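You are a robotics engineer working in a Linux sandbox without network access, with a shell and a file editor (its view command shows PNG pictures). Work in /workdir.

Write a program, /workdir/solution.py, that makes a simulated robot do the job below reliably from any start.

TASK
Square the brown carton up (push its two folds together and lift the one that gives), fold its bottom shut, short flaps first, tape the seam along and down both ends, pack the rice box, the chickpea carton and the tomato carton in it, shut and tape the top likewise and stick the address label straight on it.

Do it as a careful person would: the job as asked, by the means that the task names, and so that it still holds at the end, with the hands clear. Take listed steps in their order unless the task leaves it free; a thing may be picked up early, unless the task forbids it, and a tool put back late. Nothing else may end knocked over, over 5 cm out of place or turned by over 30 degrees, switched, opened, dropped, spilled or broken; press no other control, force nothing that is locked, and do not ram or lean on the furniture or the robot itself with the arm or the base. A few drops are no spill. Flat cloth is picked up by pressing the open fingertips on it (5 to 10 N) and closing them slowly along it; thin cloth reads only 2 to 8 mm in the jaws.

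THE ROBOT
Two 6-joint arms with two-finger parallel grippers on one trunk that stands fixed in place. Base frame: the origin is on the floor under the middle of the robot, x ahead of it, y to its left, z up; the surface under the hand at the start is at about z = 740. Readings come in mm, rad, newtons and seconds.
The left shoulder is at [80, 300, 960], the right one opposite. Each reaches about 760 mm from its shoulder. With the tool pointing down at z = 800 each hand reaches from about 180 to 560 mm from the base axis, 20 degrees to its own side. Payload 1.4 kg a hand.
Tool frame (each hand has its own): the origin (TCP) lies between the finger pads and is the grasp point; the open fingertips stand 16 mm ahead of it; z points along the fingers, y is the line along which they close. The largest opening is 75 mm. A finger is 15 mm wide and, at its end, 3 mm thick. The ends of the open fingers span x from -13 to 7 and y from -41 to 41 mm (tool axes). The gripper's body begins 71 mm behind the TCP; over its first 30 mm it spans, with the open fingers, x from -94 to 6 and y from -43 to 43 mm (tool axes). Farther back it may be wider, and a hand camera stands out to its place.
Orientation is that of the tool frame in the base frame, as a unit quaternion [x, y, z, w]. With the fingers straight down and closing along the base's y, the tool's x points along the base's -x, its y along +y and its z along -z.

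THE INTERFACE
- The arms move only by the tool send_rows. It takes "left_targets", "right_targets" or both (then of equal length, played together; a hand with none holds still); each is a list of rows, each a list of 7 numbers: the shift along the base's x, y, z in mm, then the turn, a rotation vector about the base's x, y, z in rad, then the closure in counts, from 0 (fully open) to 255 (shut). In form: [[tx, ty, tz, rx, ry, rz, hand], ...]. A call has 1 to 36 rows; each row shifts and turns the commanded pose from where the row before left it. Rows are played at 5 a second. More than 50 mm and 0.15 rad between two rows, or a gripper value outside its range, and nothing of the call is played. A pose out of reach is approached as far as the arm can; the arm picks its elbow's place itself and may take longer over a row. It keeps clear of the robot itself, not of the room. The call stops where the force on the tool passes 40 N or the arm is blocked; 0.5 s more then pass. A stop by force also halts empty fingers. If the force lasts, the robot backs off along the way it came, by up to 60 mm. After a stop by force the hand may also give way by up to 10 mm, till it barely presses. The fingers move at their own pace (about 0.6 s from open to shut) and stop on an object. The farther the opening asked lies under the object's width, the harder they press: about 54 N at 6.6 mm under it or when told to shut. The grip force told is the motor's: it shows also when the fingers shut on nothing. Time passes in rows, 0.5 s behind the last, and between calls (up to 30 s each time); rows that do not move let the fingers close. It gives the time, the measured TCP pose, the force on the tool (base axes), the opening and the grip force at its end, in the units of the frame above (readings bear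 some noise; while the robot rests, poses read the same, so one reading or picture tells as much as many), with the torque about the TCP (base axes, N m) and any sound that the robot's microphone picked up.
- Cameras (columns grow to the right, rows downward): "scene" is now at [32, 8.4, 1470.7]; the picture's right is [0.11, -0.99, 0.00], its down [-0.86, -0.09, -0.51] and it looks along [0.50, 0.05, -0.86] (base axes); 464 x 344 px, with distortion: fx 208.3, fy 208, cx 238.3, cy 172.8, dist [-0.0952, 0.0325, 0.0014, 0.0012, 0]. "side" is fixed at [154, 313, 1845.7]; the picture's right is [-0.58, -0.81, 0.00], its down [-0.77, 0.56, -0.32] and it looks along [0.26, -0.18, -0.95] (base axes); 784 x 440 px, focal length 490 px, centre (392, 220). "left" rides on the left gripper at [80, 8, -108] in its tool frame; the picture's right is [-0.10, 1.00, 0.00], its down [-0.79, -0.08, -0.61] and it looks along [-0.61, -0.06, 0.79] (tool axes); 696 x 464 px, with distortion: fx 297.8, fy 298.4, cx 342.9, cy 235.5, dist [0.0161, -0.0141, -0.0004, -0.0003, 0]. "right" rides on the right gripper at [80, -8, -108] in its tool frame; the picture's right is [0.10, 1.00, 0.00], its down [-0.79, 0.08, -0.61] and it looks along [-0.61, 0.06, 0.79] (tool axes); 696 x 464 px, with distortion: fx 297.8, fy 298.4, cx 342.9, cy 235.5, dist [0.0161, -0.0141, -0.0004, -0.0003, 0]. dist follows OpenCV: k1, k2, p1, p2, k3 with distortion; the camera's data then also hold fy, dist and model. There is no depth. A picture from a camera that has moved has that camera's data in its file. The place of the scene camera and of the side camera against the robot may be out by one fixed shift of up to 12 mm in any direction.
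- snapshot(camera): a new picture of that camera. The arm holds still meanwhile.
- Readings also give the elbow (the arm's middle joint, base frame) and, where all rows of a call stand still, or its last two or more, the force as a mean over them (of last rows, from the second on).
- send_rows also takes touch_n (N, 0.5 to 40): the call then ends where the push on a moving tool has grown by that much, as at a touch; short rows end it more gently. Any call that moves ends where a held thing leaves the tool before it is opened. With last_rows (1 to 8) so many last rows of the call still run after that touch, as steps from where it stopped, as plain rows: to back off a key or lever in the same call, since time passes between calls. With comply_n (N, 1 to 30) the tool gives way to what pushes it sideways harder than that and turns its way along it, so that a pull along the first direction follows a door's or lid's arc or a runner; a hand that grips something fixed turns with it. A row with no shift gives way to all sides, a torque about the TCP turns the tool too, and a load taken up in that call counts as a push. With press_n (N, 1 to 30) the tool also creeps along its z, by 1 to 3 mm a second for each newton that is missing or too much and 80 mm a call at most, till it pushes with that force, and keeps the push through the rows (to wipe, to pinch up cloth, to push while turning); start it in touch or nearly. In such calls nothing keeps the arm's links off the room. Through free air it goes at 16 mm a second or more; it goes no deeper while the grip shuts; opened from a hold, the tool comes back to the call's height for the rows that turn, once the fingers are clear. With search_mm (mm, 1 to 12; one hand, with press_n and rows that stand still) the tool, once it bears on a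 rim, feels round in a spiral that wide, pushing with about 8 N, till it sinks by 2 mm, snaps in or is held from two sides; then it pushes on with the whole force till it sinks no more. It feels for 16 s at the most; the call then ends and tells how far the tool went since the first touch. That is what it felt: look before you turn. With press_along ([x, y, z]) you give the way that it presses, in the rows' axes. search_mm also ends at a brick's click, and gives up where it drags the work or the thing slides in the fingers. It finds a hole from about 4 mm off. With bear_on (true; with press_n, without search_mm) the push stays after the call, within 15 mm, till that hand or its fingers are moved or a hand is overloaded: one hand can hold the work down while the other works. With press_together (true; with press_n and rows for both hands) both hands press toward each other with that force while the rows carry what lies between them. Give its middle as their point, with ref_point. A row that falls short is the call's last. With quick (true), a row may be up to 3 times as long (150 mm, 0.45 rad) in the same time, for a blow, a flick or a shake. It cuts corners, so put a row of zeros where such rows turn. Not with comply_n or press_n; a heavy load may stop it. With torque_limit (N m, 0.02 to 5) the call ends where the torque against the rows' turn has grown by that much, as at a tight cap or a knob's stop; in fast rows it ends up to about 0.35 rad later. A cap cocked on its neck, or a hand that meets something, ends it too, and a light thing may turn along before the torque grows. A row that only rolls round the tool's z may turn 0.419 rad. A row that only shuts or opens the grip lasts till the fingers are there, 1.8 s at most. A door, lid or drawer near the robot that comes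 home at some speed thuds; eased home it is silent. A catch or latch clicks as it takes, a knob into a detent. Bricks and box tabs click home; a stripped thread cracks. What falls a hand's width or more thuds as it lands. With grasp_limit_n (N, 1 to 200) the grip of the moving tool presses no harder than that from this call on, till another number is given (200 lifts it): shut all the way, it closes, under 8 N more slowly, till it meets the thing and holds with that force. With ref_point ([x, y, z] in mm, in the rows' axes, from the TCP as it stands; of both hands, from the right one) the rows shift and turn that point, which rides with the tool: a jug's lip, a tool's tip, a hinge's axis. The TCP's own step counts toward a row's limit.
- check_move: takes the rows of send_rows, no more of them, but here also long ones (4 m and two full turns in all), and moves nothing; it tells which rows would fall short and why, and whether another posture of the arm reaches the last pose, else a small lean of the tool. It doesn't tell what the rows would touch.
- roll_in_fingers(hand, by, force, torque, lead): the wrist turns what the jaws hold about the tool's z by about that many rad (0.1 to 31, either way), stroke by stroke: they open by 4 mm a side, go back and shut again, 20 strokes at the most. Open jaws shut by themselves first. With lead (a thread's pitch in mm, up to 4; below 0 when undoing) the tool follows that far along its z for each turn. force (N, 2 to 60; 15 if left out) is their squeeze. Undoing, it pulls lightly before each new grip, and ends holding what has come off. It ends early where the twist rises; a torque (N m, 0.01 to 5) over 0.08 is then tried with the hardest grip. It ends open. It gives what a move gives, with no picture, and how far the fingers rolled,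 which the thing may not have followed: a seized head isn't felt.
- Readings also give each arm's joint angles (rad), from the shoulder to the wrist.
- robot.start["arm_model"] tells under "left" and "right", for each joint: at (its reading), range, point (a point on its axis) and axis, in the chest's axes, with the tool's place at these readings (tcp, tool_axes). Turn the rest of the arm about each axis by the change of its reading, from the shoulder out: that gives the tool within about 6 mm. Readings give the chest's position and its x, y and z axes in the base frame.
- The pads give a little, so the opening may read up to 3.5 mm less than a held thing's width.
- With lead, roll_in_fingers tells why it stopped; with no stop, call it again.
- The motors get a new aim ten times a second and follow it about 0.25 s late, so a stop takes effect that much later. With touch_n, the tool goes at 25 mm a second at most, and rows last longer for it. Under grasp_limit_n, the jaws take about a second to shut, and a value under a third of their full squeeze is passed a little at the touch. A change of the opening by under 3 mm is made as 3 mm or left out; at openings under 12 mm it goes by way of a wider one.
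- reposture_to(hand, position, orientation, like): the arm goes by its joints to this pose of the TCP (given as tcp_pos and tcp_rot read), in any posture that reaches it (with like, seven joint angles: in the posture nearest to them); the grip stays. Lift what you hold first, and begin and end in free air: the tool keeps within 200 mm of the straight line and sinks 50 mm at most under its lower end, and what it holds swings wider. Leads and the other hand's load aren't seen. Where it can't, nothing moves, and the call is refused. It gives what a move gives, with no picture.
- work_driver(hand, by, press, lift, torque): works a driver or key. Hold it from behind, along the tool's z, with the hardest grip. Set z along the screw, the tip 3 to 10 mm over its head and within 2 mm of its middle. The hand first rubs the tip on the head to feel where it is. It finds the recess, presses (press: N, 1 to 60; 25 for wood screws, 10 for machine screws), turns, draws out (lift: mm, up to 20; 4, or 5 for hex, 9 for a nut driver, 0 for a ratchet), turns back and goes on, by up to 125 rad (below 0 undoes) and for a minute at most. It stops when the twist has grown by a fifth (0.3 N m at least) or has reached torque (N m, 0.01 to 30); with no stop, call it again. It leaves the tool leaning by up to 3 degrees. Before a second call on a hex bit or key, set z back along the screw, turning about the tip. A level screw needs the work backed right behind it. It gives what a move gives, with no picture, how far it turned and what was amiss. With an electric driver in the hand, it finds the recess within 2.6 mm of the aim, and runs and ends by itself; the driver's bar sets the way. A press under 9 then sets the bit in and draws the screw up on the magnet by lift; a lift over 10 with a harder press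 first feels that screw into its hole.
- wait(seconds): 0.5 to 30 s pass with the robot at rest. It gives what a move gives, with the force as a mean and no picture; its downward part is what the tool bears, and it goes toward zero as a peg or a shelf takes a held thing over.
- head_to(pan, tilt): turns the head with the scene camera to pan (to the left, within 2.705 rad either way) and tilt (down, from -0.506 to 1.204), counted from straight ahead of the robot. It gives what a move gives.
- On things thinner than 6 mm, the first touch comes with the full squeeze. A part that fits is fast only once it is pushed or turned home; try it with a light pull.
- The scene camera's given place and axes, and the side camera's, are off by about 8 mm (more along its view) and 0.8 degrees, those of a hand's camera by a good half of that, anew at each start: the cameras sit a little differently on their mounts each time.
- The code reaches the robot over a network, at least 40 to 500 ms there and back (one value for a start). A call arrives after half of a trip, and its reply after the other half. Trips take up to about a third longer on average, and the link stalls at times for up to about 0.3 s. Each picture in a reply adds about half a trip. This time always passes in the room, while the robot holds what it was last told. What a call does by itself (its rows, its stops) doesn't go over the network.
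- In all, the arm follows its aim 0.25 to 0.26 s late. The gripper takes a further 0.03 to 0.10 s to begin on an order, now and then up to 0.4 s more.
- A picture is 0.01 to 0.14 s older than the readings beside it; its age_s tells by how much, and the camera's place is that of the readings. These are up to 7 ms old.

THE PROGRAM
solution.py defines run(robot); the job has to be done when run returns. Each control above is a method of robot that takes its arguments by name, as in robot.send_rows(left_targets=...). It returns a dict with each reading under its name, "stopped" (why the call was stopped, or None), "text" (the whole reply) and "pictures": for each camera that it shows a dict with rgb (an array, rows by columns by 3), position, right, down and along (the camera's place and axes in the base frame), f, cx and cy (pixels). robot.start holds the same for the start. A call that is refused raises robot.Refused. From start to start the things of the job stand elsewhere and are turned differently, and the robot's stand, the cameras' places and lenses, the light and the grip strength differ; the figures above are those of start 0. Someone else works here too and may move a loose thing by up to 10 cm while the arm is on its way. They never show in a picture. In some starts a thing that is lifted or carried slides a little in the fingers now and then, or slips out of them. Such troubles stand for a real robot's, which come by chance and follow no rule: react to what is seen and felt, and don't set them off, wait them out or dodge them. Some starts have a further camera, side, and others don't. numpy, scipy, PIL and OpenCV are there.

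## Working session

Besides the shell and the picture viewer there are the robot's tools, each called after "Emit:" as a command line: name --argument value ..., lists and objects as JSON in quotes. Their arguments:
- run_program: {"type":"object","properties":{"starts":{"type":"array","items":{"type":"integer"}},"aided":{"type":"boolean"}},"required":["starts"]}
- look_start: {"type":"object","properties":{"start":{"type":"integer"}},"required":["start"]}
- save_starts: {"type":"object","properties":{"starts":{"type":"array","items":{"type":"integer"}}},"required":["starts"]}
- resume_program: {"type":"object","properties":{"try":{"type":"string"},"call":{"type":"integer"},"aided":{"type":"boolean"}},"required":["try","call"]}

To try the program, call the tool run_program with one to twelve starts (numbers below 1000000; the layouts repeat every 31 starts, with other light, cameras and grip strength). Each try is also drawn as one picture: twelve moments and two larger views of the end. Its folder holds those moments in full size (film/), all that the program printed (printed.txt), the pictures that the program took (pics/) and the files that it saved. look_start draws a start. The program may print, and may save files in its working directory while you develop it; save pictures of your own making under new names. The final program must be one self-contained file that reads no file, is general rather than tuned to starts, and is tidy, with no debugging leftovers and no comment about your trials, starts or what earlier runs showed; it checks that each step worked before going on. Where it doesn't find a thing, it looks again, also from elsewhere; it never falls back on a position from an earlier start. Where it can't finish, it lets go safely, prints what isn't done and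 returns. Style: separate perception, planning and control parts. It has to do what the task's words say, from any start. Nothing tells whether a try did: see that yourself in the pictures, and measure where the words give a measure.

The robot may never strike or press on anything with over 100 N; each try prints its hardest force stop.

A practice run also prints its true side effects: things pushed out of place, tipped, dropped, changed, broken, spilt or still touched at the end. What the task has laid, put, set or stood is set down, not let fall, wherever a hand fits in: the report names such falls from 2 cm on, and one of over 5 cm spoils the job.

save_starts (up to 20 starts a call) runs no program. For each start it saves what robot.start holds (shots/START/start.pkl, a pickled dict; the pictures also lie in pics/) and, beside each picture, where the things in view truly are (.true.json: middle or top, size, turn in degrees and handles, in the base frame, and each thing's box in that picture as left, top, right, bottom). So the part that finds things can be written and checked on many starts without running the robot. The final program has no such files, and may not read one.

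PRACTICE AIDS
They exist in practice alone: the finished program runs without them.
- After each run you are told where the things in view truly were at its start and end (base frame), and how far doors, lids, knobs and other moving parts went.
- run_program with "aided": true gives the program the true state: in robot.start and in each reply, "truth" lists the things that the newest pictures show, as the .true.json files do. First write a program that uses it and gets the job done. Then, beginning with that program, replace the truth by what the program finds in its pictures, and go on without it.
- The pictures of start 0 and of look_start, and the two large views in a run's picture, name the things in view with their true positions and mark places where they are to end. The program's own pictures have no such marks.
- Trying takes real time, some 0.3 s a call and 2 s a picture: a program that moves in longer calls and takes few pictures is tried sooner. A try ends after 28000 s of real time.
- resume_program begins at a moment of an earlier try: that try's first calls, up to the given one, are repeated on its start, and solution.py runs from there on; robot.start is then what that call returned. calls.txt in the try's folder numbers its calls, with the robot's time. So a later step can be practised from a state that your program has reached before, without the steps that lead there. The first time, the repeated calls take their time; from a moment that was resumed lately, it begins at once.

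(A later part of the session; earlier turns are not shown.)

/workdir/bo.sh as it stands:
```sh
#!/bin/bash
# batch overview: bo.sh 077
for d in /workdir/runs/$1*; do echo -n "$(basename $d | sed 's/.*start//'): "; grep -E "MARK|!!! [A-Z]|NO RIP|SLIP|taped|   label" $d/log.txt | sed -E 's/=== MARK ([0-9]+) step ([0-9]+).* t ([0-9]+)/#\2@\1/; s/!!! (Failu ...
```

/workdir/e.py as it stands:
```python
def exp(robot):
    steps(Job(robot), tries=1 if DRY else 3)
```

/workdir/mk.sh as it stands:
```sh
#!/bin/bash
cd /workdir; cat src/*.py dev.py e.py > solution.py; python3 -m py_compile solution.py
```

```bash
cd /workdir; for b in 076 077 078 079; do echo "== $b"; ./bo.sh $b 2>/dev/null | cut -c1-230; done; sleep 240; cat /tmp/dryall.txt
```

```text
== 076
200: #1@6 ('the right hand lost what it held') #3@93  SLIP ('the carton has left the hands') #4@108 ('no way found for creasing') ('no way found for creasing') ('no way found for creasing') 
201: #3@82  SLIP ('the carton has left the hands')  SLIP ('the carton has left the hands') ('no way found for carrying') ('no way found for carrying') 
202: #6@167 ('the tape gun is not in the fingers as it should be') ('no way found for fetching') ('no way found for fetching') 
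203: #6@189  taped 1.0 #10@340 ('the carton is not to be seen') ('the carton is not to be seen') ('the carton is not to be seen') 
204: #6@175 ('no way found for fetching') ('no way found for fetching') ('no way found for fetching') 
205: #6@166 ('no way found for fetching') ('no way found for fetching') ('no way found for fetching') 
206: #2@38 ('the carton is not to be seen') #3@74 ('no way found for standing')  SLIP ('the carton has left the hands')  SLIP ('the carton has left the hands')  SLIP ('the carton has left the hands')  SLIP ('the carton has left th
207: #6@177  NO RIP ('the tape does not run') ('no way found for taping')  NO RIP ('the tape does not run') 
== 077
208: #6@192 ('the roller is not on the carton') ('the roller is not on the carton') ('the roller is not on the carton') 
209: #6@173  taped 1.0 #13@405  taped 1.0 #14@488  label [ 63.7 110. 10. ] -0.98 ('the label has not come off')  label [53.5 93.3 30. ] -0.98 ('the label has not come off')  label [ 89.3 139.2 -80. ] -0.99 ('the label has not come
210: #6@170  taped 1.0 #9@291 ('the left hand lost what it held') #10@329 ('the left hand lost what it held') #13@426  taped 1.0 #14@509  label [-114. 110. 60.] -0.98  label [-14.9 -33.7 -0.9] 0.81 #15@557 ('the tape gun is not un
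211: #6@186  taped 1.0 #13@427 ('the carton has not followed') ('the carton has not followed') ('the carton has not followed')  self.confirm(room.carton, room.carton.untaped()) 
212: #6@173  taped 1.0 #13@396  taped 1.0 #14@482  label [104.9 119.8 -70. ] -0.98  label [ 82.1 105.9 80. ] -0.98 ('the label is not on the carton')  label [ 81.5 111. 80. ] -0.98 ('the label feeder is not to be seen')  label [ 7
213: #6@184  taped 1.0 #13@423  taped 1.0 #14@492  label [ 84.1 102.2 -90. ] -0.98  label [ 4.3 -20. 1.1] 0.84 #16@567 
214: #3@82  SLIP ('the carton has left the hands')  SLIP ('the carton has left the hands') #4@112 ('no way found for standing') ('no way found for standing') ('no way found for standing') 
215: #6@189  taped 1.0 #13@428 ('the carton has not followed') ('the carton has not followed') ('the carton has not followed')  self.confirm(room.carton, room.carton.untaped()) 
216: #6@173  taped 1.0 #13@403 ('no way found for fetching') ('no way found for fetching') ('no way found for fetching') 
217: #6@173  taped 1.0 #13@400  taped 1.0 #14@486  label [-128.3 103.4 50. ] -0.98  label [ -5.7 -34. -0.1] 0.8 #16@563 
== 078
13: #1@6 
15: #1@6 
18: #1@6 
2: #1@6 
209: #1@6 
212: #1@6 
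213: #1@6 
30: #1@6 
== 079
218: #1@6 ('the tape gun is not under the hand') ('the tape gun is not under the hand') ('the tape gun is not under the hand') 
219: #6@157  taped 1.0 #13@402 ('the tape has parted')  taped 1.0 #14@552  label [-113.6 116.5 60. ] -0.98  label [ -7.3 -27.4 2.1] 0.86 #16@631 
220: #6@171  taped 1.0 #13@396  taped 1.0 #14@482  label [-118. 100.1 60.4] -0.96  label [ -4.3 -33.7 -1. ] 0.84 #16@560 
221: #6@172  taped 1.0 #13@409 ('the right hand lost what it held') ('the right hand lost what it held') ('the tape gun is not to be seen') ('the tape gun is not to be seen') 
222: #6@185  taped 1.0 #12@376 ('the carton has slid from under the fingertips') ('the carton has not followed') ('the carton has not followed') 
223: #6@172  taped 1.0 #11@353 ('no way found for fetching') ('no way found for fetching') ('no way found for fetching') 
224: #4@96 ('the carton is not to be seen') ('no way found for carrying') ('no way found for carrying') 
225: #1@6 ('the right hand lost what it held') #6@180  taped 1.0 #13@414  taped 1.0 #14@498  label [-104.5 88.6 70. ] -0.96  label [ 0.6 -38.6 -1.4] 0.84 #16@576 
226: #3@72  SLIP ('the carton has left the hands') #4@101  SLIP ('the carton has left the hands')  SLIP ('the carton has left the hands')  SLIP ('the carton has left the hands') ('no way found for carrying') ('no way found for car
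230: #1@6 ('the tape gun is not under the hand') ('the tape gun is not under the hand') ('the tape gun is not under the hand') 
235: #6@192  taped 1.0 #11@371 ('no way found for fetching') ('no way found for fetching') ('no way found for fetching') 
238: #4@96  SLIP ('the carton has left the hands') #6@207  taped 1.0 #11@377 ('the right hand lost what it held') ('the right hand lost what it held') #13@471  taped 1.0 #14@555  label [-106.9 117.5 70. ] -0.97  label [-10.7 -25.3
```

```bash
cd /workdir; sleep 150; cat /tmp/dryall.txt; ps aux | grep -c dry.py
```

```text
2
```

```bash
cd /workdir; sleep 45; cat /tmp/dryall.txt; ps aux | grep dry.py
```

```text
0 step ['16'] ['235'] ['[472. -25.  90.]'] moves 1 []  []
1 step ['16'] ['228'] ['[472. -25.  90.]'] moves 1 []  []
2 step ['16'] ['284'] ['[472. -25.  90.]'] moves 1 []  []
3 step ['16'] ['332'] ['[472. -25.  90.]'] moves 1 []  []
4 step ['16'] ['288'] ['[472. -25.  90.]'] moves 1 []  []
5 step ['16'] ['276'] ['[472. -25.  90.]'] moves 1 []  []
6 step ['16'] ['320'] ['[472. -25.  90.]'] moves 1 []  []
7 step ['16'] ['280'] ['[455. -25.  90.]'] moves 1 []  []
8 step ['16'] ['324'] ['[472. -25.  90.]'] moves 1 []  []
9 step ['16'] ['300'] ['[472. -25.  90.]'] moves 1 ['Taking0.38', 'Taking0.38']  []
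10 step ['16'] ['228'] ['[420. -25.  90.]'] moves 1 []  []
11 step ['16'] ['268'] ['[472. -25.  90.]'] moves 1 []  []
12 step ['16'] ['296'] ['[472. -25.  90.]'] moves 1 []  []
13 step ['16'] ['378'] ['[472. -25.  90.]'] moves 1 ['Parking0.39', 'Parking0.38']  []
14 step ['16'] ['276'] ['[472. -25.  90.]'] moves 1 []  []
15 step ['16'] ['284'] ['[472. -25.  90.]'] moves 1 []  []
16 step ['16'] ['228'] ['[440. -25.  90.]'] moves 1 []  []
17 step ['16'] ['270'] ['[472. -25.  90.]'] moves 1 ['Taking0.38', 'Taking0.38']  []
18 step ['16'] ['288'] ['[380. -25.  90.]'] moves 1 ['Parking0.39', 'Carrying0.38', 'Carrying0.38']  []
19 step ['16'] ['272'] ['[440. -25.  90.]'] moves 1 ['Squaring0.36', 'Taking0.38', 'Bending0.39', 'Taking0.38']  []
20 step ['16'] ['268'] ['[472. -25.  90.]'] moves 1 []  []
21 step ['16'] ['268'] ['[472. -25.  90.]'] moves 1 ['Parking0.06']  []
22 step ['16'] ['336'] ['[472. -25.  90.]'] moves 1 ['Parking0.33']  []
23 step ['16'] ['304'] ['[472. -25.  90.]'] moves 1 ['Taking0.38', 'Taking0.38']  []
24 step ['16'] ['270'] ['[472. -25.  90.]'] moves 1 []  []
25 step ['16'] ['240'] ['[400. -25.  90.]'] moves 1 ['Standing0.31']  []
26 step ['16'] ['232'] ['[472. -25.  90.]'] moves 1 []  []
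27 step ['16'] ['276'] ['[440. -25.  90.]'] moves 1 []  []
28 step ['16'] ['328'] ['[472. -25.  90.]'] moves 1 ['Taking0.38', 'Taking0.38']  []
29 step ['16'] ['328'] ['[472. -25.  90.]'] moves 1 []  []
30 step ['16'] ['284'] ['[472. -25.  90.]'] moves 1 []  []
agent    23649  0.0  0.0   4320  2684 ?        S    04:13   0:00 grep dry.py
```

```bash
cd /workdir; ./mk.sh; cp -r src src_v10
```

```text
(no output)
```

Emit:
run_program --starts '[227,228,229,231,232,233,234,236,237,249,255,261]' --aided true

```text
start 227: the program ran to its end; ended at 413 s after 180 calls; force stops 0; side effects: none; picture: runs/081_start227/film.png
truly, at the start (base frame, mm): brown carton middle [368.0, 50.0, 742.0], turned -87.0 degrees; rice box middle [384.0, 401.0, 760.0], turned -133.0 degrees; brown carton inside top [324.0, 47.0, 828.0], turned -87.0 degrees; chickpea carton middle [351.0, 266.0, 761.0], turned 180.0 degrees; tomato carton middle [395.0, -460.0, 759.0], turned -93.0 degrees; address label middle [538.0, 325.0, 815.0], turned -73.0 degrees; brown carton back bottom flap middle [283.0, -125.0, 752.0], turned to 0.0 degrees (shut 90.0, open 0.0); brown carton front bottom flap middle [275.0, 45.0, 742.0], turned to 0.0 degrees (shut 90.0, open 0.0); brown carton back wall middle [376.0, -120.0, 752.0], turned to 178.0 degrees (shut 90.0, open 0.0); brown carton left bottom flap middle [277.0, 80.0, 749.0], turned to 0.0 degrees (shut 90.0, open 0.0); brown carton left wall middle [367.0, 85.0, 749.0], turned to 2.0 degrees (shut 90.0, open 0.0); brown carton back top flap middle [470.0, -116.0, 752.0], turned to 0.0 degrees (shut 90.0, open 0.0); label feeder middle [563.0, 333.0, 777.0], turned -73.0 degrees; brown carton left top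 flap middle [457.0, 89.0, 749.0], turned to 0.0 degrees (shut 90.0, open 0.0); brown carton front top flap middle [462.0, 54.0, 742.0], turned to 0.0 degrees (shut 90.0, open 0.0); red tape gun middle [421.0, -304.0, 769.0], turned -7.0 degrees
truly, at the end (base frame, mm): brown carton middle [343.0, -19.0, 742.0], turned -92.0 degrees; rice box middle [384.0, 401.0, 760.0], turned -133.0 degrees; chickpea carton middle [279.0, 284.0, 761.0], turned 106.0 degrees; tomato carton middle [355.0, -503.0, 759.0], turned -85.0 degrees; address label middle [538.0, 325.0, 815.0], turned -73.0 degrees; red tape gun middle [431.0, -641.0, 769.0], turned 32.0 degrees
truly, parts that move: brown carton back bottom flap turns from 90 (shut) to 0 (open) degrees: 0 at the start, 0 to 0.6 on the way, 0.6 at the end; brown carton front bottom flap turns from 90 (shut) to 0 (open) degrees: 0 at the start, 0 to 1.8 on the way, 0.9 at the end; brown carton back wall turns from 90 (shut) to 0 (open) degrees: 178 at the start, 45 to 178 on the way, 103.4 at the end; brown carton left bottom flap turns from 90 (shut) to 0 (open) degrees: 0 at the start, 0 to 0 on the way, -0 at the end; brown carton left wall turns from 90 (shut) to 0 (open) degrees: 2 at the start, 2 to 135 on the way, 76.6 at the end; brown carton back top flap turns from 90 (shut) to 0 (open) degrees: 0 at the start, 0 to 0.5 on the way, 0.5 at the end; brown carton left top flap turns from 90 (shut) to 0 (open) degrees: 0 at the start, 0 to 2.6 on the way, 1.3 at the end; brown carton front top flap turns from 90 (shut) to 0 (open) degrees: 0 at the start, 0 to 3.1 on the way, 0.7 at the end

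start 228: the program ran to its end; ended at 269 s after 133 calls; force stops 0; side effects: none; picture: runs/081_start228/film.png
truly, at the start (base frame, mm): brown carton middle [470.0, 98.0, 742.0], turned -111.0 degrees; rice box middle [381.0, 443.0, 760.0], turned -113.0 degrees; brown carton inside top [428.0, 114.0, 828.0], turned -111.0 degrees; chickpea carton middle [451.0, 305.0, 761.0], turned -19.0 degrees; tomato carton middle [362.0, -436.0, 759.0], turned -179.0 degrees; address label middle [592.0, 394.0, 815.0], turned -65.0 degrees; brown carton back bottom flap middle [322.0, -28.0, 752.0], turned to 0.0 degrees (shut 90.0, open 0.0); brown carton right bottom flap middle [313.0, -62.0, 745.0], turned to -0.0 degrees (shut 90.0, open 0.0); brown carton back wall middle [410.0, -61.0, 752.0], turned to 178.0 degrees (shut 90.0, open 0.0); brown carton left bottom flap middle [398.0, 163.0, 749.0], turned to 0.0 degrees (shut 90.0, open 0.0); brown carton front bottom flap middle [382.0, 131.0, 742.0], turned to 0.0 degrees (shut 90.0, open 0.0); brown carton back top flap middle [498.0, -94.0, 752.0], turned to 0.0 degrees (shut 90.0, open 0.0); brown carton left wall middle [482.0, 131.0, 749.0], turned to 2.0 degrees (shut 90.0, open 0.0); brown carton front top flap middle [557.0, 66.0, 742.0], turned to 0.0 degrees (shut 90.0, open 0.0); brown carton left top flap middle [566.0, 100.0, 749.0], turned to 0.0 degrees (shut 90.0, open 0.0); red tape gun middle [493.0, -269.0, 769.0], turned -7.0 degrees
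truly, at the end (base frame, mm): brown carton middle [444.0, -44.0, 876.0], turned -30.0 degrees; rice box middle [381.0, 443.0, 760.0], turned -113.0 degrees; brown carton inside top [487.0, 31.0, 921.0], turned -30.0 degrees; chickpea carton middle [522.0, 539.0, 761.0], turned -13.0 degrees; tomato carton middle [362.0, -436.0, 759.0], turned -179.0 degrees; address label middle [592.0, 394.0, 815.0], turned -65.0 degrees; red tape gun middle [454.0, -613.0, 769.0], turned 32.0 degrees
truly, parts that move: brown carton back bottom flap turns from 90 (shut) to 0 (open) degrees: 0 at the start, 0 to 0.2 on the way, 0.2 at the end; brown carton right bottom flap turns from 90 (shut) to 0 (open) degrees: -0 at the start, -0 to -0 on the way, -0 at the end; brown carton back wall turns from 90 (shut) to 0 (open) degrees: 178 at the start, 45 to 178 on the way, 122.9 at the end; brown carton left bottom flap turns from 90 (shut) to 0 (open) degrees: 0 at the start, 0 to 0 on the way, 0 at the end; brown carton front bottom flap turns from 90 (shut) to 0 (open) degrees: 0 at the start, 0 to 0.9 on the way, 0.9 at the end; brown carton back top flap turns from 90 (shut) to 0 (open) degrees: 0 at the start, 0 to 0.1 on the way, 0 at the end; brown carton left wall turns from 90 (shut) to 0 (open) degrees: 2 at the start, 2 to 135 on the way, 57.1 at the end; brown carton front top flap turns from 90 (shut) to 0 (open) degrees: 0 at the start, 0 to 1.2 on the way, 0.8 at the end

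start 229: the program ran to its end; ended at 472 s after 242 calls; force stops 0; side effects: none; picture: runs/081_start229/film.png
truly, at the start (base frame, mm): brown carton middle [454.0, 13.0, 742.0], turned -95.0 degrees; rice box middle [439.0, 341.0, 760.0], turned -151.0 degrees; brown carton inside top [410.0, 17.0, 828.0], turned -95.0 degrees; chickpea carton middle [449.0, 214.0, 761.0], turned -7.0 degrees; tomato carton middle [359.0, -538.0, 759.0], turned -109.0 degrees; address label middle [608.0, 245.0, 815.0], turned -110.0 degrees; brown carton back bottom flap middle [345.0, -147.0, 752.0], turned to 0.0 degrees (shut 90.0, open 0.0); brown carton back wall middle [439.0, -156.0, 752.0], turned to 178.0 degrees (shut 90.0, open 0.0); brown carton front bottom flap middle [361.0, 22.0, 742.0], turned to 0.0 degrees (shut 90.0, open 0.0); brown carton left bottom flap middle [368.0, 56.0, 749.0], turned to 0.0 degrees (shut 90.0, open 0.0); brown carton left wall middle [457.0, 48.0, 749.0], turned to 2.0 degrees (shut 90.0, open 0.0); brown carton back top flap middle [532.0, -164.0, 752.0], turned to 0.0 degrees (shut 90.0, open 0.0); brown carton front top flap middle [547.0, 5.0, 742.0], turned to 0.0 degrees (shut 90.0, open 0.0); brown carton left top flap middle [547.0, 40.0, 749.0], turned to 0.0 degrees (shut 90.0, open 0.0); red tape gun middle [483.0, -352.0, 769.0], turned 6.0 degrees; label feeder middle [633.0, 236.0, 777.0], turned -110.0 degrees
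truly, at the end (base frame, mm): brown carton middle [436.0, 52.0, 742.0], turned -86.0 degrees; rice box middle [439.0, 341.0, 760.0], turned -151.0 degrees; brown carton inside top [392.0, 49.0, 828.0], turned -86.0 degrees; chickpea carton middle [359.0, 416.0, 761.0], turned 16.0 degrees; tomato carton middle [359.0, -538.0, 759.0], turned -109.0 degrees; address label middle [623.0, 271.0, 815.0], turned -114.0 degrees; red tape gun middle [454.0, -625.0, 769.0], turned 31.0 degrees
truly, parts that move: brown carton back bottom flap turns from 90 (shut) to 0 (open) degrees: 0 at the start, 0 to 0.5 on the way, 0.5 at the end; brown carton back wall turns from 90 (shut) to 0 (open) degrees: 178 at the start, 45 to 178 on the way, 109.7 at the end; brown carton front bottom flap turns from 90 (shut) to 0 (open) degrees: 0 at the start, 0 to 0.9 on the way, 0.4 at the end; brown carton left bottom flap turns from 90 (shut) to 0 (open) degrees: 0 at the start, 0 to 0 on the way, 0 at the end; brown carton left wall turns from 90 (shut) to 0 (open) degrees: 2 at the start, 2 to 135 on the way, 70.3 at the end; brown carton back top flap turns from 90 (shut) to 0 (open) degrees: 0 at the start, -4.2 to 0 on the way, -0.1 at the end; brown carton front top flap turns from 90 (shut) to 0 (open) degrees: 0 at the start, 0 to 2.4 on the way, 0.9 at the end; brown carton left top flap turns from 90 (shut) to 0 (open) degrees: 0 at the start, 0 to 7.7 on the way, 0.9 at the end

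start 231: the program ran to its end; ended at 279 s after 112 calls; force stops 0; side effects: none; picture: runs/081_start231/film.png
truly, at the start (base frame, mm): brown carton middle [457.0, 103.0, 742.0], turned -86.0 degrees; rice box middle [414.0, 457.0, 760.0], turned 92.0 degrees; brown carton inside top [412.0, 100.0, 828.0], turned -86.0 degrees; chickpea carton middle [366.0, 315.0, 761.0], turned -6.0 degrees; tomato carton middle [452.0, -457.0, 759.0], turned -31.0 degrees; address label middle [542.0, 345.0, 815.0], turned -61.0 degrees; brown carton back bottom flap middle [375.0, -73.0, 752.0], turned to 0.0 degrees (shut 90.0, open 0.0); brown carton front bottom flap middle [363.0, 97.0, 742.0], turned to 0.0 degrees (shut 90.0, open 0.0); brown carton left bottom flap middle [365.0, 132.0, 749.0], turned to 0.0 degrees (shut 90.0, open 0.0); label feeder middle [565.0, 358.0, 777.0], turned -61.0 degrees; brown carton back wall middle [468.0, -66.0, 752.0], turned to 178.0 degrees (shut 90.0, open 0.0); brown carton left wall middle [454.0, 138.0, 749.0], turned to 2.0 degrees (shut 90.0, open 0.0); brown carton left top flap middle [544.0, 144.0, 749.0], turned to 0.0 degrees (shut 90.0, open 0.0); brown carton back top flap middle [562.0, -60.0, 752.0], turned to 0.0 degrees (shut 90.0, open 0.0); brown carton front top flap middle [550.0, 110.0, 742.0], turned to 0.0 degrees (shut 90.0, open 0.0)
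truly, at the end (base frame, mm): brown carton middle [432.0, 10.0, 876.0], turned -142.0 degrees; rice box middle [414.0, 457.0, 760.0], turned 92.0 degrees; brown carton inside top [486.0, -58.0, 921.0], turned -142.0 degrees; chickpea carton middle [366.0, 315.0, 761.0], turned -6.0 degrees; tomato carton middle [380.0, -488.0, 759.0], turned -27.0 degrees; address label middle [542.0, 345.0, 815.0], turned -61.0 degrees; red tape gun middle [450.0, -633.0, 769.0], turned 33.0 degrees
truly, parts that move: brown carton back bottom flap turns from 90 (shut) to 0 (open) degrees: 0 at the start, 0 to 0.2 on the way, 0.2 at the end; brown carton front bottom flap turns from 90 (shut) to 0 (open) degrees: 0 at the start, 0 to 0.5 on the way, 0.5 at the end; brown carton left bottom flap turns from 90 (shut) to 0 (open) degrees: 0 at the start, 0 to 1.9 on the way, 1.4 at the end; brown carton back wall turns from 90 (shut) to 0 (open) degrees: 178 at the start, 45 to 178 on the way, 86.1 at the end; brown carton left wall turns from 90 (shut) to 0 (open) degrees: 2 at the start, 2 to 135 on the way, 93.9 at the end; brown carton left top flap turns from 90 (shut) to 0 (open) degrees: 0 at the start, 0 to 0 on the way, 0 at the end; brown carton back top flap turns from 90 (shut) to 0 (open) degrees: 0 at the start, 0 to 0.2 on the way, 0.2 at the end; brown carton front top flap turns from 90 (shut) to 0 (open) degrees: 0 at the start, 0 to 1.5 on the way, 1.5 at the end

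start 232: the program ran to its end; ended at 352 s after 152 calls; force stops 0; side effects: none; picture: runs/081_start232/film.png
truly, at the start (base frame, mm): rice box middle [374.0, 452.0, 760.0], turned -170.0 degrees; brown carton inside top [474.0, 171.0, 828.0], turned -82.0 degrees; chickpea carton middle [414.0, 358.0, 761.0], turned -6.0 degrees; tomato carton middle [511.0, -324.0, 759.0], turned -173.0 degrees; address label middle [584.0, 454.0, 815.0], turned -101.0 degrees; brown carton back bottom flap middle [450.0, -4.0, 752.0], turned to 0.0 degrees (shut 90.0, open 0.0); brown carton right bottom flap middle [459.0, -38.0, 745.0], turned to -0.0 degrees (shut 90.0, open 0.0); brown carton left bottom flap middle [424.0, 199.0, 749.0], turned to 0.0 degrees (shut 90.0, open 0.0); brown carton front bottom flap middle [425.0, 164.0, 742.0], turned to 0.0 degrees (shut 90.0, open 0.0); brown carton back wall middle [543.0, 10.0, 752.0], turned to 178.0 degrees (shut 90.0, open 0.0); brown carton left wall middle [513.0, 213.0, 749.0], turned to 2.0 degrees (shut 90.0, open 0.0); red tape gun middle [522.0, -190.0, 769.0], turned 8.0 degrees; brown carton left top flap middle [602.0, 226.0, 749.0], turned to 0.0 degrees (shut 90.0, open 0.0); brown carton back top flap middle [636.0, 24.0, 752.0], turned to 0.0 degrees (shut 90.0, open 0.0); brown carton front top flap middle [611.0, 192.0, 742.0], turned to 0.0 degrees (shut 90.0, open 0.0); label feeder middle [610.0, 450.0, 777.0], turned -101.0 degrees
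truly, at the end (base frame, mm): brown carton middle [465.0, 29.0, 876.0], turned -53.0 degrees; rice box middle [374.0, 452.0, 760.0], turned -170.0 degrees; brown carton inside top [535.0, 81.0, 921.0], turned -53.0 degrees; chickpea carton middle [414.0, 358.0, 761.0], turned -6.0 degrees; tomato carton middle [357.0, -455.0, 759.0], turned 179.0 degrees; address label middle [584.0, 454.0, 815.0], turned -101.0 degrees; red tape gun middle [459.0, -616.0, 769.0], turned 30.0 degrees
truly, parts that move: brown carton back bottom flap turns from 90 (shut) to 0 (open) degrees: 0 at the start, 0 to 0.3 on the way, 0.2 at the end; brown carton right bottom flap turns from 90 (shut) to 0 (open) degrees: -0 at the start, -0 to 0.2 on the way, 0.2 at the end; brown carton left bottom flap turns from 90 (shut) to 0 (open) degrees: 0 at the start, 0 to 0 on the way, 0 at the end; brown carton front bottom flap turns from 90 (shut) to 0 (open) degrees: 0 at the start, 0 to 1 on the way, 0.3 at the end; brown carton back wall turns from 90 (shut) to 0 (open) degrees: 178 at the start, 45 to 178 on the way, 117.5 at the end; brown carton left wall turns from 90 (shut) to 0 (open) degrees: 2 at the start, 2 to 135 on the way, 62.5 at the end; brown carton left top flap turns from 90 (shut) to 0 (open) degrees: 0 at the start, 0 to 0 on the way, 0 at the end; brown carton back top flap turns from 90 (shut) to 0 (open) degrees: 0 at the start, 0 to 0.9 on the way, 0.9 at the end

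start 233: the program ran to its end; ended at 448 s after 178 calls; force stops 0; side effects: none; picture: runs/081_start233/film.png
truly, at the start (base frame, mm): brown carton middle [364.0, 56.0, 742.0], turned -79.0 degrees; rice box middle [329.0, 274.0, 760.0], turned -136.0 degrees; brown carton inside top [320.0, 47.0, 828.0], turned -79.0 degrees; chickpea carton middle [459.0, 298.0, 761.0], turned 107.0 degrees; tomato carton middle [357.0, -562.0, 759.0], turned 72.0 degrees; address label middle [577.0, 229.0, 815.0], turned -101.0 degrees; brown carton back bottom flap middle [305.0, -129.0, 752.0], turned to 0.0 degrees (shut 90.0, open 0.0); brown carton front bottom flap middle [272.0, 37.0, 742.0], turned to 0.0 degrees (shut 90.0, open 0.0); brown carton left bottom flap middle [269.0, 72.0, 749.0], turned to 0.0 degrees (shut 90.0, open 0.0); brown carton left wall middle [357.0, 90.0, 749.0], turned to 2.0 degrees (shut 90.0, open 0.0); brown carton back wall middle [397.0, -111.0, 752.0], turned to 178.0 degrees (shut 90.0, open 0.0); brown carton left top flap middle [445.0, 108.0, 749.0], turned to 0.0 degrees (shut 90.0, open 0.0); brown carton front top flap middle [456.0, 74.0, 742.0], turned to 0.0 degrees (shut 90.0, open 0.0); brown carton back top flap middle [489.0, -92.0, 752.0], turned to 0.0 degrees (shut 90.0, open 0.0); label feeder middle [603.0, 224.0, 777.0], turned -101.0 degrees; red tape gun middle [443.0, -368.0, 769.0], turned -2.0 degrees
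truly, at the end (base frame, mm): brown carton middle [375.0, -17.0, 742.0], turned -81.0 degrees; rice box middle [329.0, 274.0, 760.0], turned -136.0 degrees; chickpea carton middle [479.0, 358.0, 761.0], turned 135.0 degrees; tomato carton middle [357.0, -562.0, 759.0], turned 72.0 degrees; address label middle [577.0, 229.0, 815.0], turned -101.0 degrees; red tape gun middle [458.0, -650.0, 769.0], turned 18.0 degrees; brown carton right bottom flap middle [311.0, -180.0, 823.0], turned to -0.0 degrees (shut 90.0, open 0.0)
truly, parts that move: brown carton back bottom flap turns from 90 (shut) to 0 (open) degrees: 0 at the start, 0 to 0.6 on the way, 0.6 at the end; brown carton front bottom flap turns from 90 (shut) to 0 (open) degrees: 0 at the start, 0 to 1.2 on the way, 0.9 at the end; brown carton left bottom flap turns from 90 (shut) to 0 (open) degrees: 0 at the start, 0 to 0 on the way, 0 at the end; brown carton left wall turns from 90 (shut) to 0 (open) degrees: 2 at the start, 2 to 135 on the way, 86.1 at the end; brown carton back wall turns from 90 (shut) to 0 (open) degrees: 178 at the start, 45 to 178 on the way, 93.9 at the end; brown carton left top flap turns from 90 (shut) to 0 (open) degrees: 0 at the start, 0 to 12.8 on the way, 1.3 at the end; brown carton front top flap turns from 90 (shut) to 0 (open) degrees: 0 at the start, 0 to 3.5 on the way, 1.1 at the end; brown carton back top flap turns from 90 (shut) to 0 (open) degrees: 0 at the start, -8 to 3.5 on the way, 3.5 at the end

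start 234: the program ran to its end; ended at 303 s after 138 calls; force stops 0; side effects: none; picture: runs/081_start234/film.png
truly, at the start (base frame, mm): brown carton middle [431.0, 8.0, 742.0], turned -93.0 degrees; rice box middle [438.0, 331.0, 760.0], turned 9.0 degrees; brown carton inside top [386.0, 10.0, 828.0], turned -93.0 degrees; chickpea carton middle [378.0, 179.0, 761.0], turned -3.0 degrees; tomato carton middle [423.0, -521.0, 759.0], turned -170.0 degrees; address label middle [618.0, 220.0, 815.0], turned -95.0 degrees; brown carton back bottom flap middle [328.0, -156.0, 752.0], turned to 0.0 degrees (shut 90.0, open 0.0); brown carton left bottom flap middle [343.0, 48.0, 749.0], turned to 0.0 degrees (shut 90.0, open 0.0); brown carton back wall middle [422.0, -162.0, 752.0], turned to 178.0 degrees (shut 90.0, open 0.0); brown carton left wall middle [433.0, 43.0, 749.0], turned to 2.0 degrees (shut 90.0, open 0.0); brown carton front bottom flap middle [337.0, 13.0, 742.0], turned to 0.0 degrees (shut 90.0, open 0.0); brown carton back top flap middle [515.0, -167.0, 752.0], turned to 0.0 degrees (shut 90.0, open 0.0); brown carton left top flap middle [523.0, 38.0, 749.0], turned to 0.0 degrees (shut 90.0, open 0.0); brown carton front top flap middle [525.0, 3.0, 742.0], turned to 0.0 degrees (shut 90.0, open 0.0); label feeder middle [643.0, 218.0, 777.0], turned -95.0 degrees; red tape gun middle [471.0, -356.0, 769.0], turned 12.0 degrees
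truly, at the end (base frame, mm): brown carton middle [447.0, -23.0, 876.0], turned -49.0 degrees; rice box middle [438.0, 331.0, 760.0], turned 9.0 degrees; brown carton inside top [513.0, 34.0, 921.0], turned -49.0 degrees; chickpea carton middle [358.0, 418.0, 761.0], turned -1.0 degrees; tomato carton middle [423.0, -521.0, 759.0], turned -170.0 degrees; address label middle [618.0, 221.0, 815.0], turned -95.0 degrees; red tape gun middle [459.0, -660.0, 769.0], turned 12.0 degrees
truly, parts that move: brown carton back bottom flap turns from 90 (shut) to 0 (open) degrees: 0 at the start, 0 to 0.5 on the way, 0.5 at the end; brown carton left bottom flap turns from 90 (shut) to 0 (open) degrees: 0 at the start, 0 to 0 on the way, 0 at the end; brown carton back wall turns from 90 (shut) to 0 (open) degrees: 178 at the start, 45 to 178 on the way, 112.9 at the end; brown carton left wall turns from 90 (shut) to 0 (open) degrees: 2 at the start, 2 to 135 on the way, 67.1 at the end; brown carton front bottom flap turns from 90 (shut) to 0 (open) degrees: 0 at the start, -1 to 1.3 on the way, 0.2 at the end; brown carton back top flap turns from 90 (shut) to 0 (open) degrees: 0 at the start, -11.2 to 0 on the way, -0.2 at the end; brown carton left top flap turns from 90 (shut) to 0 (open) degrees: 0 at the start, 0 to 16.9 on the way, 3.1 at the end; brown carton front top flap turns from 90 (shut) to 0 (open) degrees: 0 at the start, 0 to 1.1 on the way, 0.8 at the end

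start 236: the program ran to its end; ended at 403 s after 192 calls; force stops 0; side effects: none; picture: runs/081_start236/film.png
truly, at the start (base frame, mm): brown carton middle [465.0, 7.0, 742.0], turned -90.0 degrees; rice box middle [364.0, 353.0, 760.0], turned -29.0 degrees; brown carton inside top [420.0, 7.0, 828.0], turned -90.0 degrees; chickpea carton middle [410.0, 175.0, 761.0], turned 12.0 degrees; tomato carton middle [390.0, -547.0, 759.0], turned -129.0 degrees; address label middle [570.0, 258.0, 815.0], turned -90.0 degrees; brown carton back bottom flap middle [371.0, -162.0, 752.0], turned to 0.0 degrees (shut 90.0, open 0.0); brown carton left bottom flap middle [375.0, 43.0, 749.0], turned to 0.0 degrees (shut 90.0, open 0.0); brown carton back wall middle [465.0, -162.0, 752.0], turned to 178.0 degrees (shut 90.0, open 0.0); brown carton front bottom flap middle [371.0, 7.0, 742.0], turned to 0.0 degrees (shut 90.0, open 0.0); brown carton left wall middle [465.0, 43.0, 749.0], turned to 2.0 degrees (shut 90.0, open 0.0); label feeder middle [596.0, 257.0, 777.0], turned -90.0 degrees; brown carton back top flap middle [559.0, -162.0, 752.0], turned to 0.0 degrees (shut 90.0, open 0.0); brown carton left top flap middle [555.0, 43.0, 749.0], turned to 0.0 degrees (shut 90.0, open 0.0); brown carton front top flap middle [559.0, 7.0, 742.0], turned to 0.0 degrees (shut 90.0, open 0.0); red tape gun middle [494.0, -377.0, 769.0], turned 0.0 degrees
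truly, at the end (base frame, mm): brown carton middle [396.0, -40.0, 742.0], turned -93.0 degrees; rice box middle [364.0, 353.0, 760.0], turned -29.0 degrees; brown carton inside top [351.0, -37.0, 828.0], turned -93.0 degrees; chickpea carton middle [538.0, 399.0, 761.0], turned 13.0 degrees; tomato carton middle [390.0, -547.0, 759.0], turned -129.0 degrees; address label middle [570.0, 258.0, 815.0], turned -90.0 degrees; red tape gun middle [449.0, -662.0, 769.0], turned 17.0 degrees
truly, parts that move: brown carton back bottom flap turns from 90 (shut) to 0 (open) degrees: 0 at the start, 0 to 0.6 on the way, 0.6 at the end; brown carton left bottom flap turns from 90 (shut) to 0 (open) degrees: 0 at the start, 0 to 0 on the way, 0 at the end; brown carton back wall turns from 90 (shut) to 0 (open) degrees: 178 at the start, 45 to 178 on the way, 98.3 at the end; brown carton front bottom flap turns from 90 (shut) to 0 (open) degrees: 0 at the start, 0 to 1 on the way, 0.8 at the end; brown carton left wall turns from 90 (shut) to 0 (open) degrees: 2 at the start, 2 to 135 on the way, 81.7 at the end; brown carton back top flap turns from 90 (shut) to 0 (open) degrees: 0 at the start, -3.4 to 0 on the way, -0 at the end; brown carton left top flap turns from 90 (shut) to 0 (open) degrees: 0 at the start, 0 to 6.7 on the way, 1.2 at the end; brown carton front top flap turns from 90 (shut) to 0 (open) degrees: 0 at the start, 0 to 1.3 on the way, 1 at the end

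start 237: the program ran to its end; ended at 311 s after 135 calls; force stops 0; side effects: none; picture: runs/081_start237/film.png
truly, at the start (base frame, mm): brown carton middle [498.0, -26.0, 742.0], turned -85.0 degrees; rice box middle [381.0, 338.0, 760.0], turned 3.0 degrees; brown carton inside top [454.0, -30.0, 828.0], turned -85.0 degrees; chickpea carton middle [424.0, 209.0, 761.0], turned 163.0 degrees; tomato carton middle [335.0, -531.0, 759.0], turned 114.0 degrees; address label middle [658.0, 221.0, 815.0], turned -88.0 degrees; brown carton back bottom flap middle [419.0, -203.0, 752.0], turned to 0.0 degrees (shut 90.0, open 0.0); brown carton front bottom flap middle [405.0, -34.0, 742.0], turned to 0.0 degrees (shut 90.0, open 0.0); brown carton left bottom flap middle [406.0, 2.0, 749.0], turned to 0.0 degrees (shut 90.0, open 0.0); brown carton back wall middle [512.0, -195.0, 752.0], turned to 178.0 degrees (shut 90.0, open 0.0); brown carton left wall middle [496.0, 9.0, 749.0], turned to 2.0 degrees (shut 90.0, open 0.0); brown carton back top flap middle [606.0, -188.0, 752.0], turned to 0.0 degrees (shut 90.0, open 0.0); brown carton front top flap middle [592.0, -19.0, 742.0], turned to 0.0 degrees (shut 90.0, open 0.0); brown carton left top flap middle [585.0, 16.0, 749.0], turned to 0.0 degrees (shut 90.0, open 0.0); red tape gun middle [556.0, -405.0, 769.0], turned 7.0 degrees
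truly, at the end (base frame, mm): brown carton middle [462.0, 294.0, 742.0], turned -87.0 degrees; rice box middle [373.0, 444.0, 760.0], turned 5.0 degrees; brown carton inside top [418.0, 292.0, 828.0], turned -87.0 degrees; chickpea carton middle [555.0, 454.0, 761.0], turned -179.0 degrees; tomato carton middle [335.0, -531.0, 759.0], turned 114.0 degrees; address label middle [658.0, 221.0, 815.0], turned -88.0 degrees; brown carton left bottom flap middle [370.0, 344.0, 797.0], turned to 1.1 degrees (shut 90.0, open 0.0); red tape gun middle [461.0, -612.0, 769.0], turned 27.0 degrees; brown carton left wall middle [460.0, 349.0, 798.0], turned to 38.2 degrees (shut 90.0, open 0.0); brown carton front bottom flap middle [369.0, 290.0, 742.0], turned to 0.5 degrees (shut 90.0, open 0.0)
truly, parts that move: brown carton back bottom flap turns from 90 (shut) to 0 (open) degrees: 0 at the start, 0 to 0 on the way, 0 at the end; brown carton front bottom flap turns from 90 (shut) to 0 (open) degrees: 0 at the start, 0 to 1.2 on the way, 0.5 at the end; brown carton left bottom flap turns from 90 (shut) to 0 (open) degrees: 0 at the start, 0 to 1.1 on the way, 1.1 at the end; brown carton back wall turns from 90 (shut) to 0 (open) degrees: 178 at the start, 76.7 to 178 on the way, 141.8 at the end; brown carton left wall turns from 90 (shut) to 0 (open) degrees: 2 at the start, 2 to 103.3 on the way, 38.2 at the end; brown carton back top flap turns from 90 (shut) to 0 (open) degrees: 0 at the start, 0 to 0 on the way, 0 at the end; brown carton front top flap turns from 90 (shut) to 0 (open) degrees: 0 at the start, -2.3 to 0.7 on the way, 0.5 at the end; brown carton left top flap turns from 90 (shut) to 0 (open) degrees: 0 at the start, -0.4 to 2.3 on the way, 1.2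 at the end

start 249: the program ran to its end; ended at 447 s after 214 calls; force stops 0; side effects: none; picture: runs/081_start249/film.png
truly, at the start (base frame, mm): brown carton middle [352.0, 139.0, 742.0], turned -68.0 degrees; rice box middle [414.0, 442.0, 760.0], turned 145.0 degrees; brown carton inside top [311.0, 122.0, 828.0], turned -68.0 degrees; chickpea carton middle [274.0, 347.0, 761.0], turned 90.0 degrees; tomato carton middle [396.0, -405.0, 759.0], turned -32.0 degrees; address label middle [552.0, 356.0, 815.0], turned -106.0 degrees; brown carton back bottom flap middle [330.0, -54.0, 752.0], turned to 0.0 degrees (shut 90.0, open 0.0); brown carton left wall middle [339.0, 172.0, 749.0], turned to 2.0 degrees (shut 90.0, open 0.0); brown carton front bottom flap middle [265.0, 103.0, 742.0], turned to 0.0 degrees (shut 90.0, open 0.0); brown carton back wall middle [416.0, -18.0, 752.0], turned to 178.0 degrees (shut 90.0, open 0.0); brown carton left bottom flap middle [256.0, 137.0, 749.0], turned to 0.0 degrees (shut 90.0, open 0.0); brown carton left top flap middle [422.0, 206.0, 749.0], turned to 0.0 degrees (shut 90.0, open 0.0); brown carton front top flap middle [439.0, 175.0, 742.0], turned to 0.0 degrees (shut 90.0, open 0.0); brown carton back top flap middle [503.0, 17.0, 752.0], turned to 0.0 degrees (shut 90.0, open 0.0); label feeder middle [577.0, 349.0, 777.0], turned -106.0 degrees; red tape gun middle [515.0, -240.0, 769.0], turned -9.0 degrees
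truly, at the end (base frame, mm): brown carton middle [373.0, -25.0, 742.0], turned -93.0 degrees; rice box middle [414.0, 442.0, 760.0], turned 145.0 degrees; brown carton inside top [328.0, -23.0, 828.0], turned -93.0 degrees; chickpea carton middle [274.0, 347.0, 761.0], turned 90.0 degrees; tomato carton middle [342.0, -446.0, 759.0], turned -29.0 degrees; address label middle [552.0, 356.0, 815.0], turned -106.0 degrees; red tape gun middle [457.0, -604.0, 769.0], turned 30.0 degrees
truly, parts that move: brown carton back bottom flap turns from 90 (shut) to 0 (open) degrees: 0 at the start, 0 to 0.6 on the way, 0.6 at the end; brown carton left wall turns from 90 (shut) to 0 (open) degrees: 2 at the start, 2 to 135 on the way, 78.9 at the end; brown carton front bottom flap turns from 90 (shut) to 0 (open) degrees: 0 at the start, 0 to 1.2 on the way, 1 at the end; brown carton back wall turns from 90 (shut) to 0 (open) degrees: 178 at the start, 45 to 178 on the way, 101.1 at the end; brown carton left bottom flap turns from 90 (shut) to 0 (open) degrees: 0 at the start, 0 to 0.1 on the way, 0.1 at the end; brown carton left top flap turns from 90 (shut) to 0 (open) degrees: 0 at the start, 0 to 3.7 on the way, 1.3 at the end; brown carton front top flap turns from 90 (shut) to 0 (open) degrees: 0 at the start, 0 to 3.8 on the way, 0.8 at the end; brown carton back top flap turns from 90 (shut) to 0 (open) degrees: 0 at the start, -2.2 to 0.4 on the way, -0.6 at the end

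start 255: the program ran to its end; ended at 374 s after 164 calls; force stops 0; side effects: none; picture: runs/081_start255/film.png
truly, at the start (base frame, mm): brown carton middle [425.0, 41.0, 742.0], turned -62.0 degrees; rice box middle [390.0, 379.0, 760.0], turned 98.0 degrees; brown carton inside top [386.0, 20.0, 828.0], turned -62.0 degrees; chickpea carton middle [382.0, 233.0, 761.0], turned 11.0 degrees; tomato carton middle [361.0, -480.0, 759.0], turned -93.0 degrees; address label middle [583.0, 266.0, 815.0], turned -81.0 degrees; brown carton back bottom flap middle [421.0, -153.0, 752.0], turned to 0.0 degrees (shut 90.0, open 0.0); brown carton front bottom flap middle [342.0, -2.0, 742.0], turned to 0.0 degrees (shut 90.0, open 0.0); brown carton left bottom flap middle [329.0, 30.0, 749.0], turned to 0.0 degrees (shut 90.0, open 0.0); brown carton left wall middle [409.0, 72.0, 749.0], turned to 2.0 degrees (shut 90.0, open 0.0); brown carton left top flap middle [488.0, 114.0, 749.0], turned to 0.0 degrees (shut 90.0, open 0.0); brown carton back wall middle [504.0, -109.0, 752.0], turned to 178.0 degrees (shut 90.0, open 0.0); brown carton front top flap middle [508.0, 85.0, 742.0], turned to 0.0 degrees (shut 90.0, open 0.0); label feeder middle [609.0, 270.0, 777.0], turned -81.0 degrees; brown carton back top flap middle [587.0, -66.0, 752.0], turned to 0.0 degrees (shut 90.0, open 0.0); red tape gun middle [543.0, -302.0, 769.0], turned -1.0 degrees
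truly, at the end (base frame, mm): brown carton middle [441.0, 23.0, 742.0], turned -85.0 degrees; rice box middle [390.0, 379.0, 760.0], turned 98.0 degrees; brown carton inside top [396.0, 19.0, 828.0], turned -85.0 degrees; chickpea carton middle [517.0, 398.0, 761.0], turned 12.0 degrees; tomato carton middle [361.0, -480.0, 759.0], turned -93.0 degrees; address label middle [583.0, 266.0, 815.0], turned -81.0 degrees; red tape gun middle [459.0, -617.0, 769.0], turned 31.0 degrees
truly, parts that move: brown carton back bottom flap turns from 90 (shut) to 0 (open) degrees: 0 at the start, 0 to 0.3 on the way, 0.3 at the end; brown carton front bottom flap turns from 90 (shut) to 0 (open) degrees: 0 at the start, 0 to 0.9 on the way, 0.7 at the end; brown carton left bottom flap turns from 90 (shut) to 0 (open) degrees: 0 at the start, 0 to 0 on the way, 0 at the end; brown carton left wall turns from 90 (shut) to 0 (open) degrees: 2 at the start, 2 to 135 on the way, 71.7 at the end; brown carton left top flap turns from 90 (shut) to 0 (open) degrees: 0 at the start, 0 to 5.4 on the way, 1.1 at the end; brown carton back wall turns from 90 (shut) to 0 (open) degrees: 178 at the start, 45 to 178 on the way, 108.3 at the end; brown carton front top flap turns from 90 (shut) to 0 (open) degrees: 0 at the start, 0 to 4.6 on the way, 0.9 at the end; brown carton back top flap turns from 90 (shut) to 0 (open) degrees: 0 at the start, -2.5 to 0 on the way, -0.1 at the end

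start 261: the program ran to its end; ended at 287 s after 138 calls; force stops 0; side effects: none; picture: runs/081_start261/film.png
truly, at the start (base frame, mm): brown carton middle [517.0, 27.0, 742.0], turned -90.0 degrees; rice box middle [477.0, 326.0, 760.0], turned -51.0 degrees; brown carton inside top [472.0, 27.0, 828.0], turned -90.0 degrees; chickpea carton middle [527.0, 207.0, 761.0], turned 175.0 degrees; tomato carton middle [520.0, -559.0, 759.0], turned 117.0 degrees; address label middle [734.0, 218.0, 815.0], turned -55.0 degrees; brown carton back bottom flap middle [422.0, -143.0, 752.0], turned to 0.0 degrees (shut 90.0, open 0.0); brown carton front bottom flap middle [423.0, 27.0, 742.0], turned to 0.0 degrees (shut 90.0, open 0.0); brown carton back wall middle [516.0, -143.0, 752.0], turned to 178.0 degrees (shut 90.0, open 0.0); brown carton left bottom flap middle [427.0, 62.0, 749.0], turned to 0.0 degrees (shut 90.0, open 0.0); brown carton left wall middle [517.0, 62.0, 749.0], turned to 2.0 degrees (shut 90.0, open 0.0); brown carton back top flap middle [610.0, -144.0, 752.0], turned to 0.0 degrees (shut 90.0, open 0.0); brown carton front top flap middle [611.0, 26.0, 742.0], turned to 0.0 degrees (shut 90.0, open 0.0); brown carton left top flap middle [607.0, 61.0, 749.0], turned to 0.0 degrees (shut 90.0, open 0.0); red tape gun middle [584.0, -359.0, 769.0], turned -11.0 degrees
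truly, at the end (base frame, mm): brown carton middle [485.0, -36.0, 876.0], turned -29.0 degrees; rice box middle [459.0, 419.0, 760.0], turned -45.0 degrees; brown carton inside top [528.0, 40.0, 921.0], turned -29.0 degrees; chickpea carton middle [618.0, 341.0, 761.0], turned 151.0 degrees; tomato carton middle [520.0, -559.0, 759.0], turned 117.0 degrees; address label middle [734.0, 218.0, 815.0], turned -55.0 degrees; red tape gun middle [426.0, -597.0, 769.0], turned -101.0 degrees
truly, parts that move: brown carton back bottom flap turns from 90 (shut) to 0 (open) degrees: 0 at the start, 0 to 0.1 on the way, 0.1 at the end; brown carton front bottom flap turns from 90 (shut) to 0 (open) degrees: 0 at the start, 0 to 0.1 on the way, 0.1 at the end; brown carton back wall turns from 90 (shut) to 0 (open) degrees: 178 at the start, 45 to 178 on the way, 122.9 at the end; brown carton left bottom flap turns from 90 (shut) to 0 (open) degrees: 0 at the start, 0 to 0 on the way, 0 at the end; brown carton left wall turns from 90 (shut) to 0 (open) degrees: 2 at the start, 2 to 135 on the way, 57.1 at the end; brown carton back top flap turns from 90 (shut) to 0 (open) degrees: 0 at the start, 0 to 0 on the way, 0 at the end; brown carton front top flap turns from 90 (shut) to 0 (open) degrees: 0 at the start, 0 to 2 on the way, 1 at the end; brown carton left top flap turns from 90 (shut) to 0 (open) degrees: 0 at the start, 0 to 0 on the way, 0 at the end
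```

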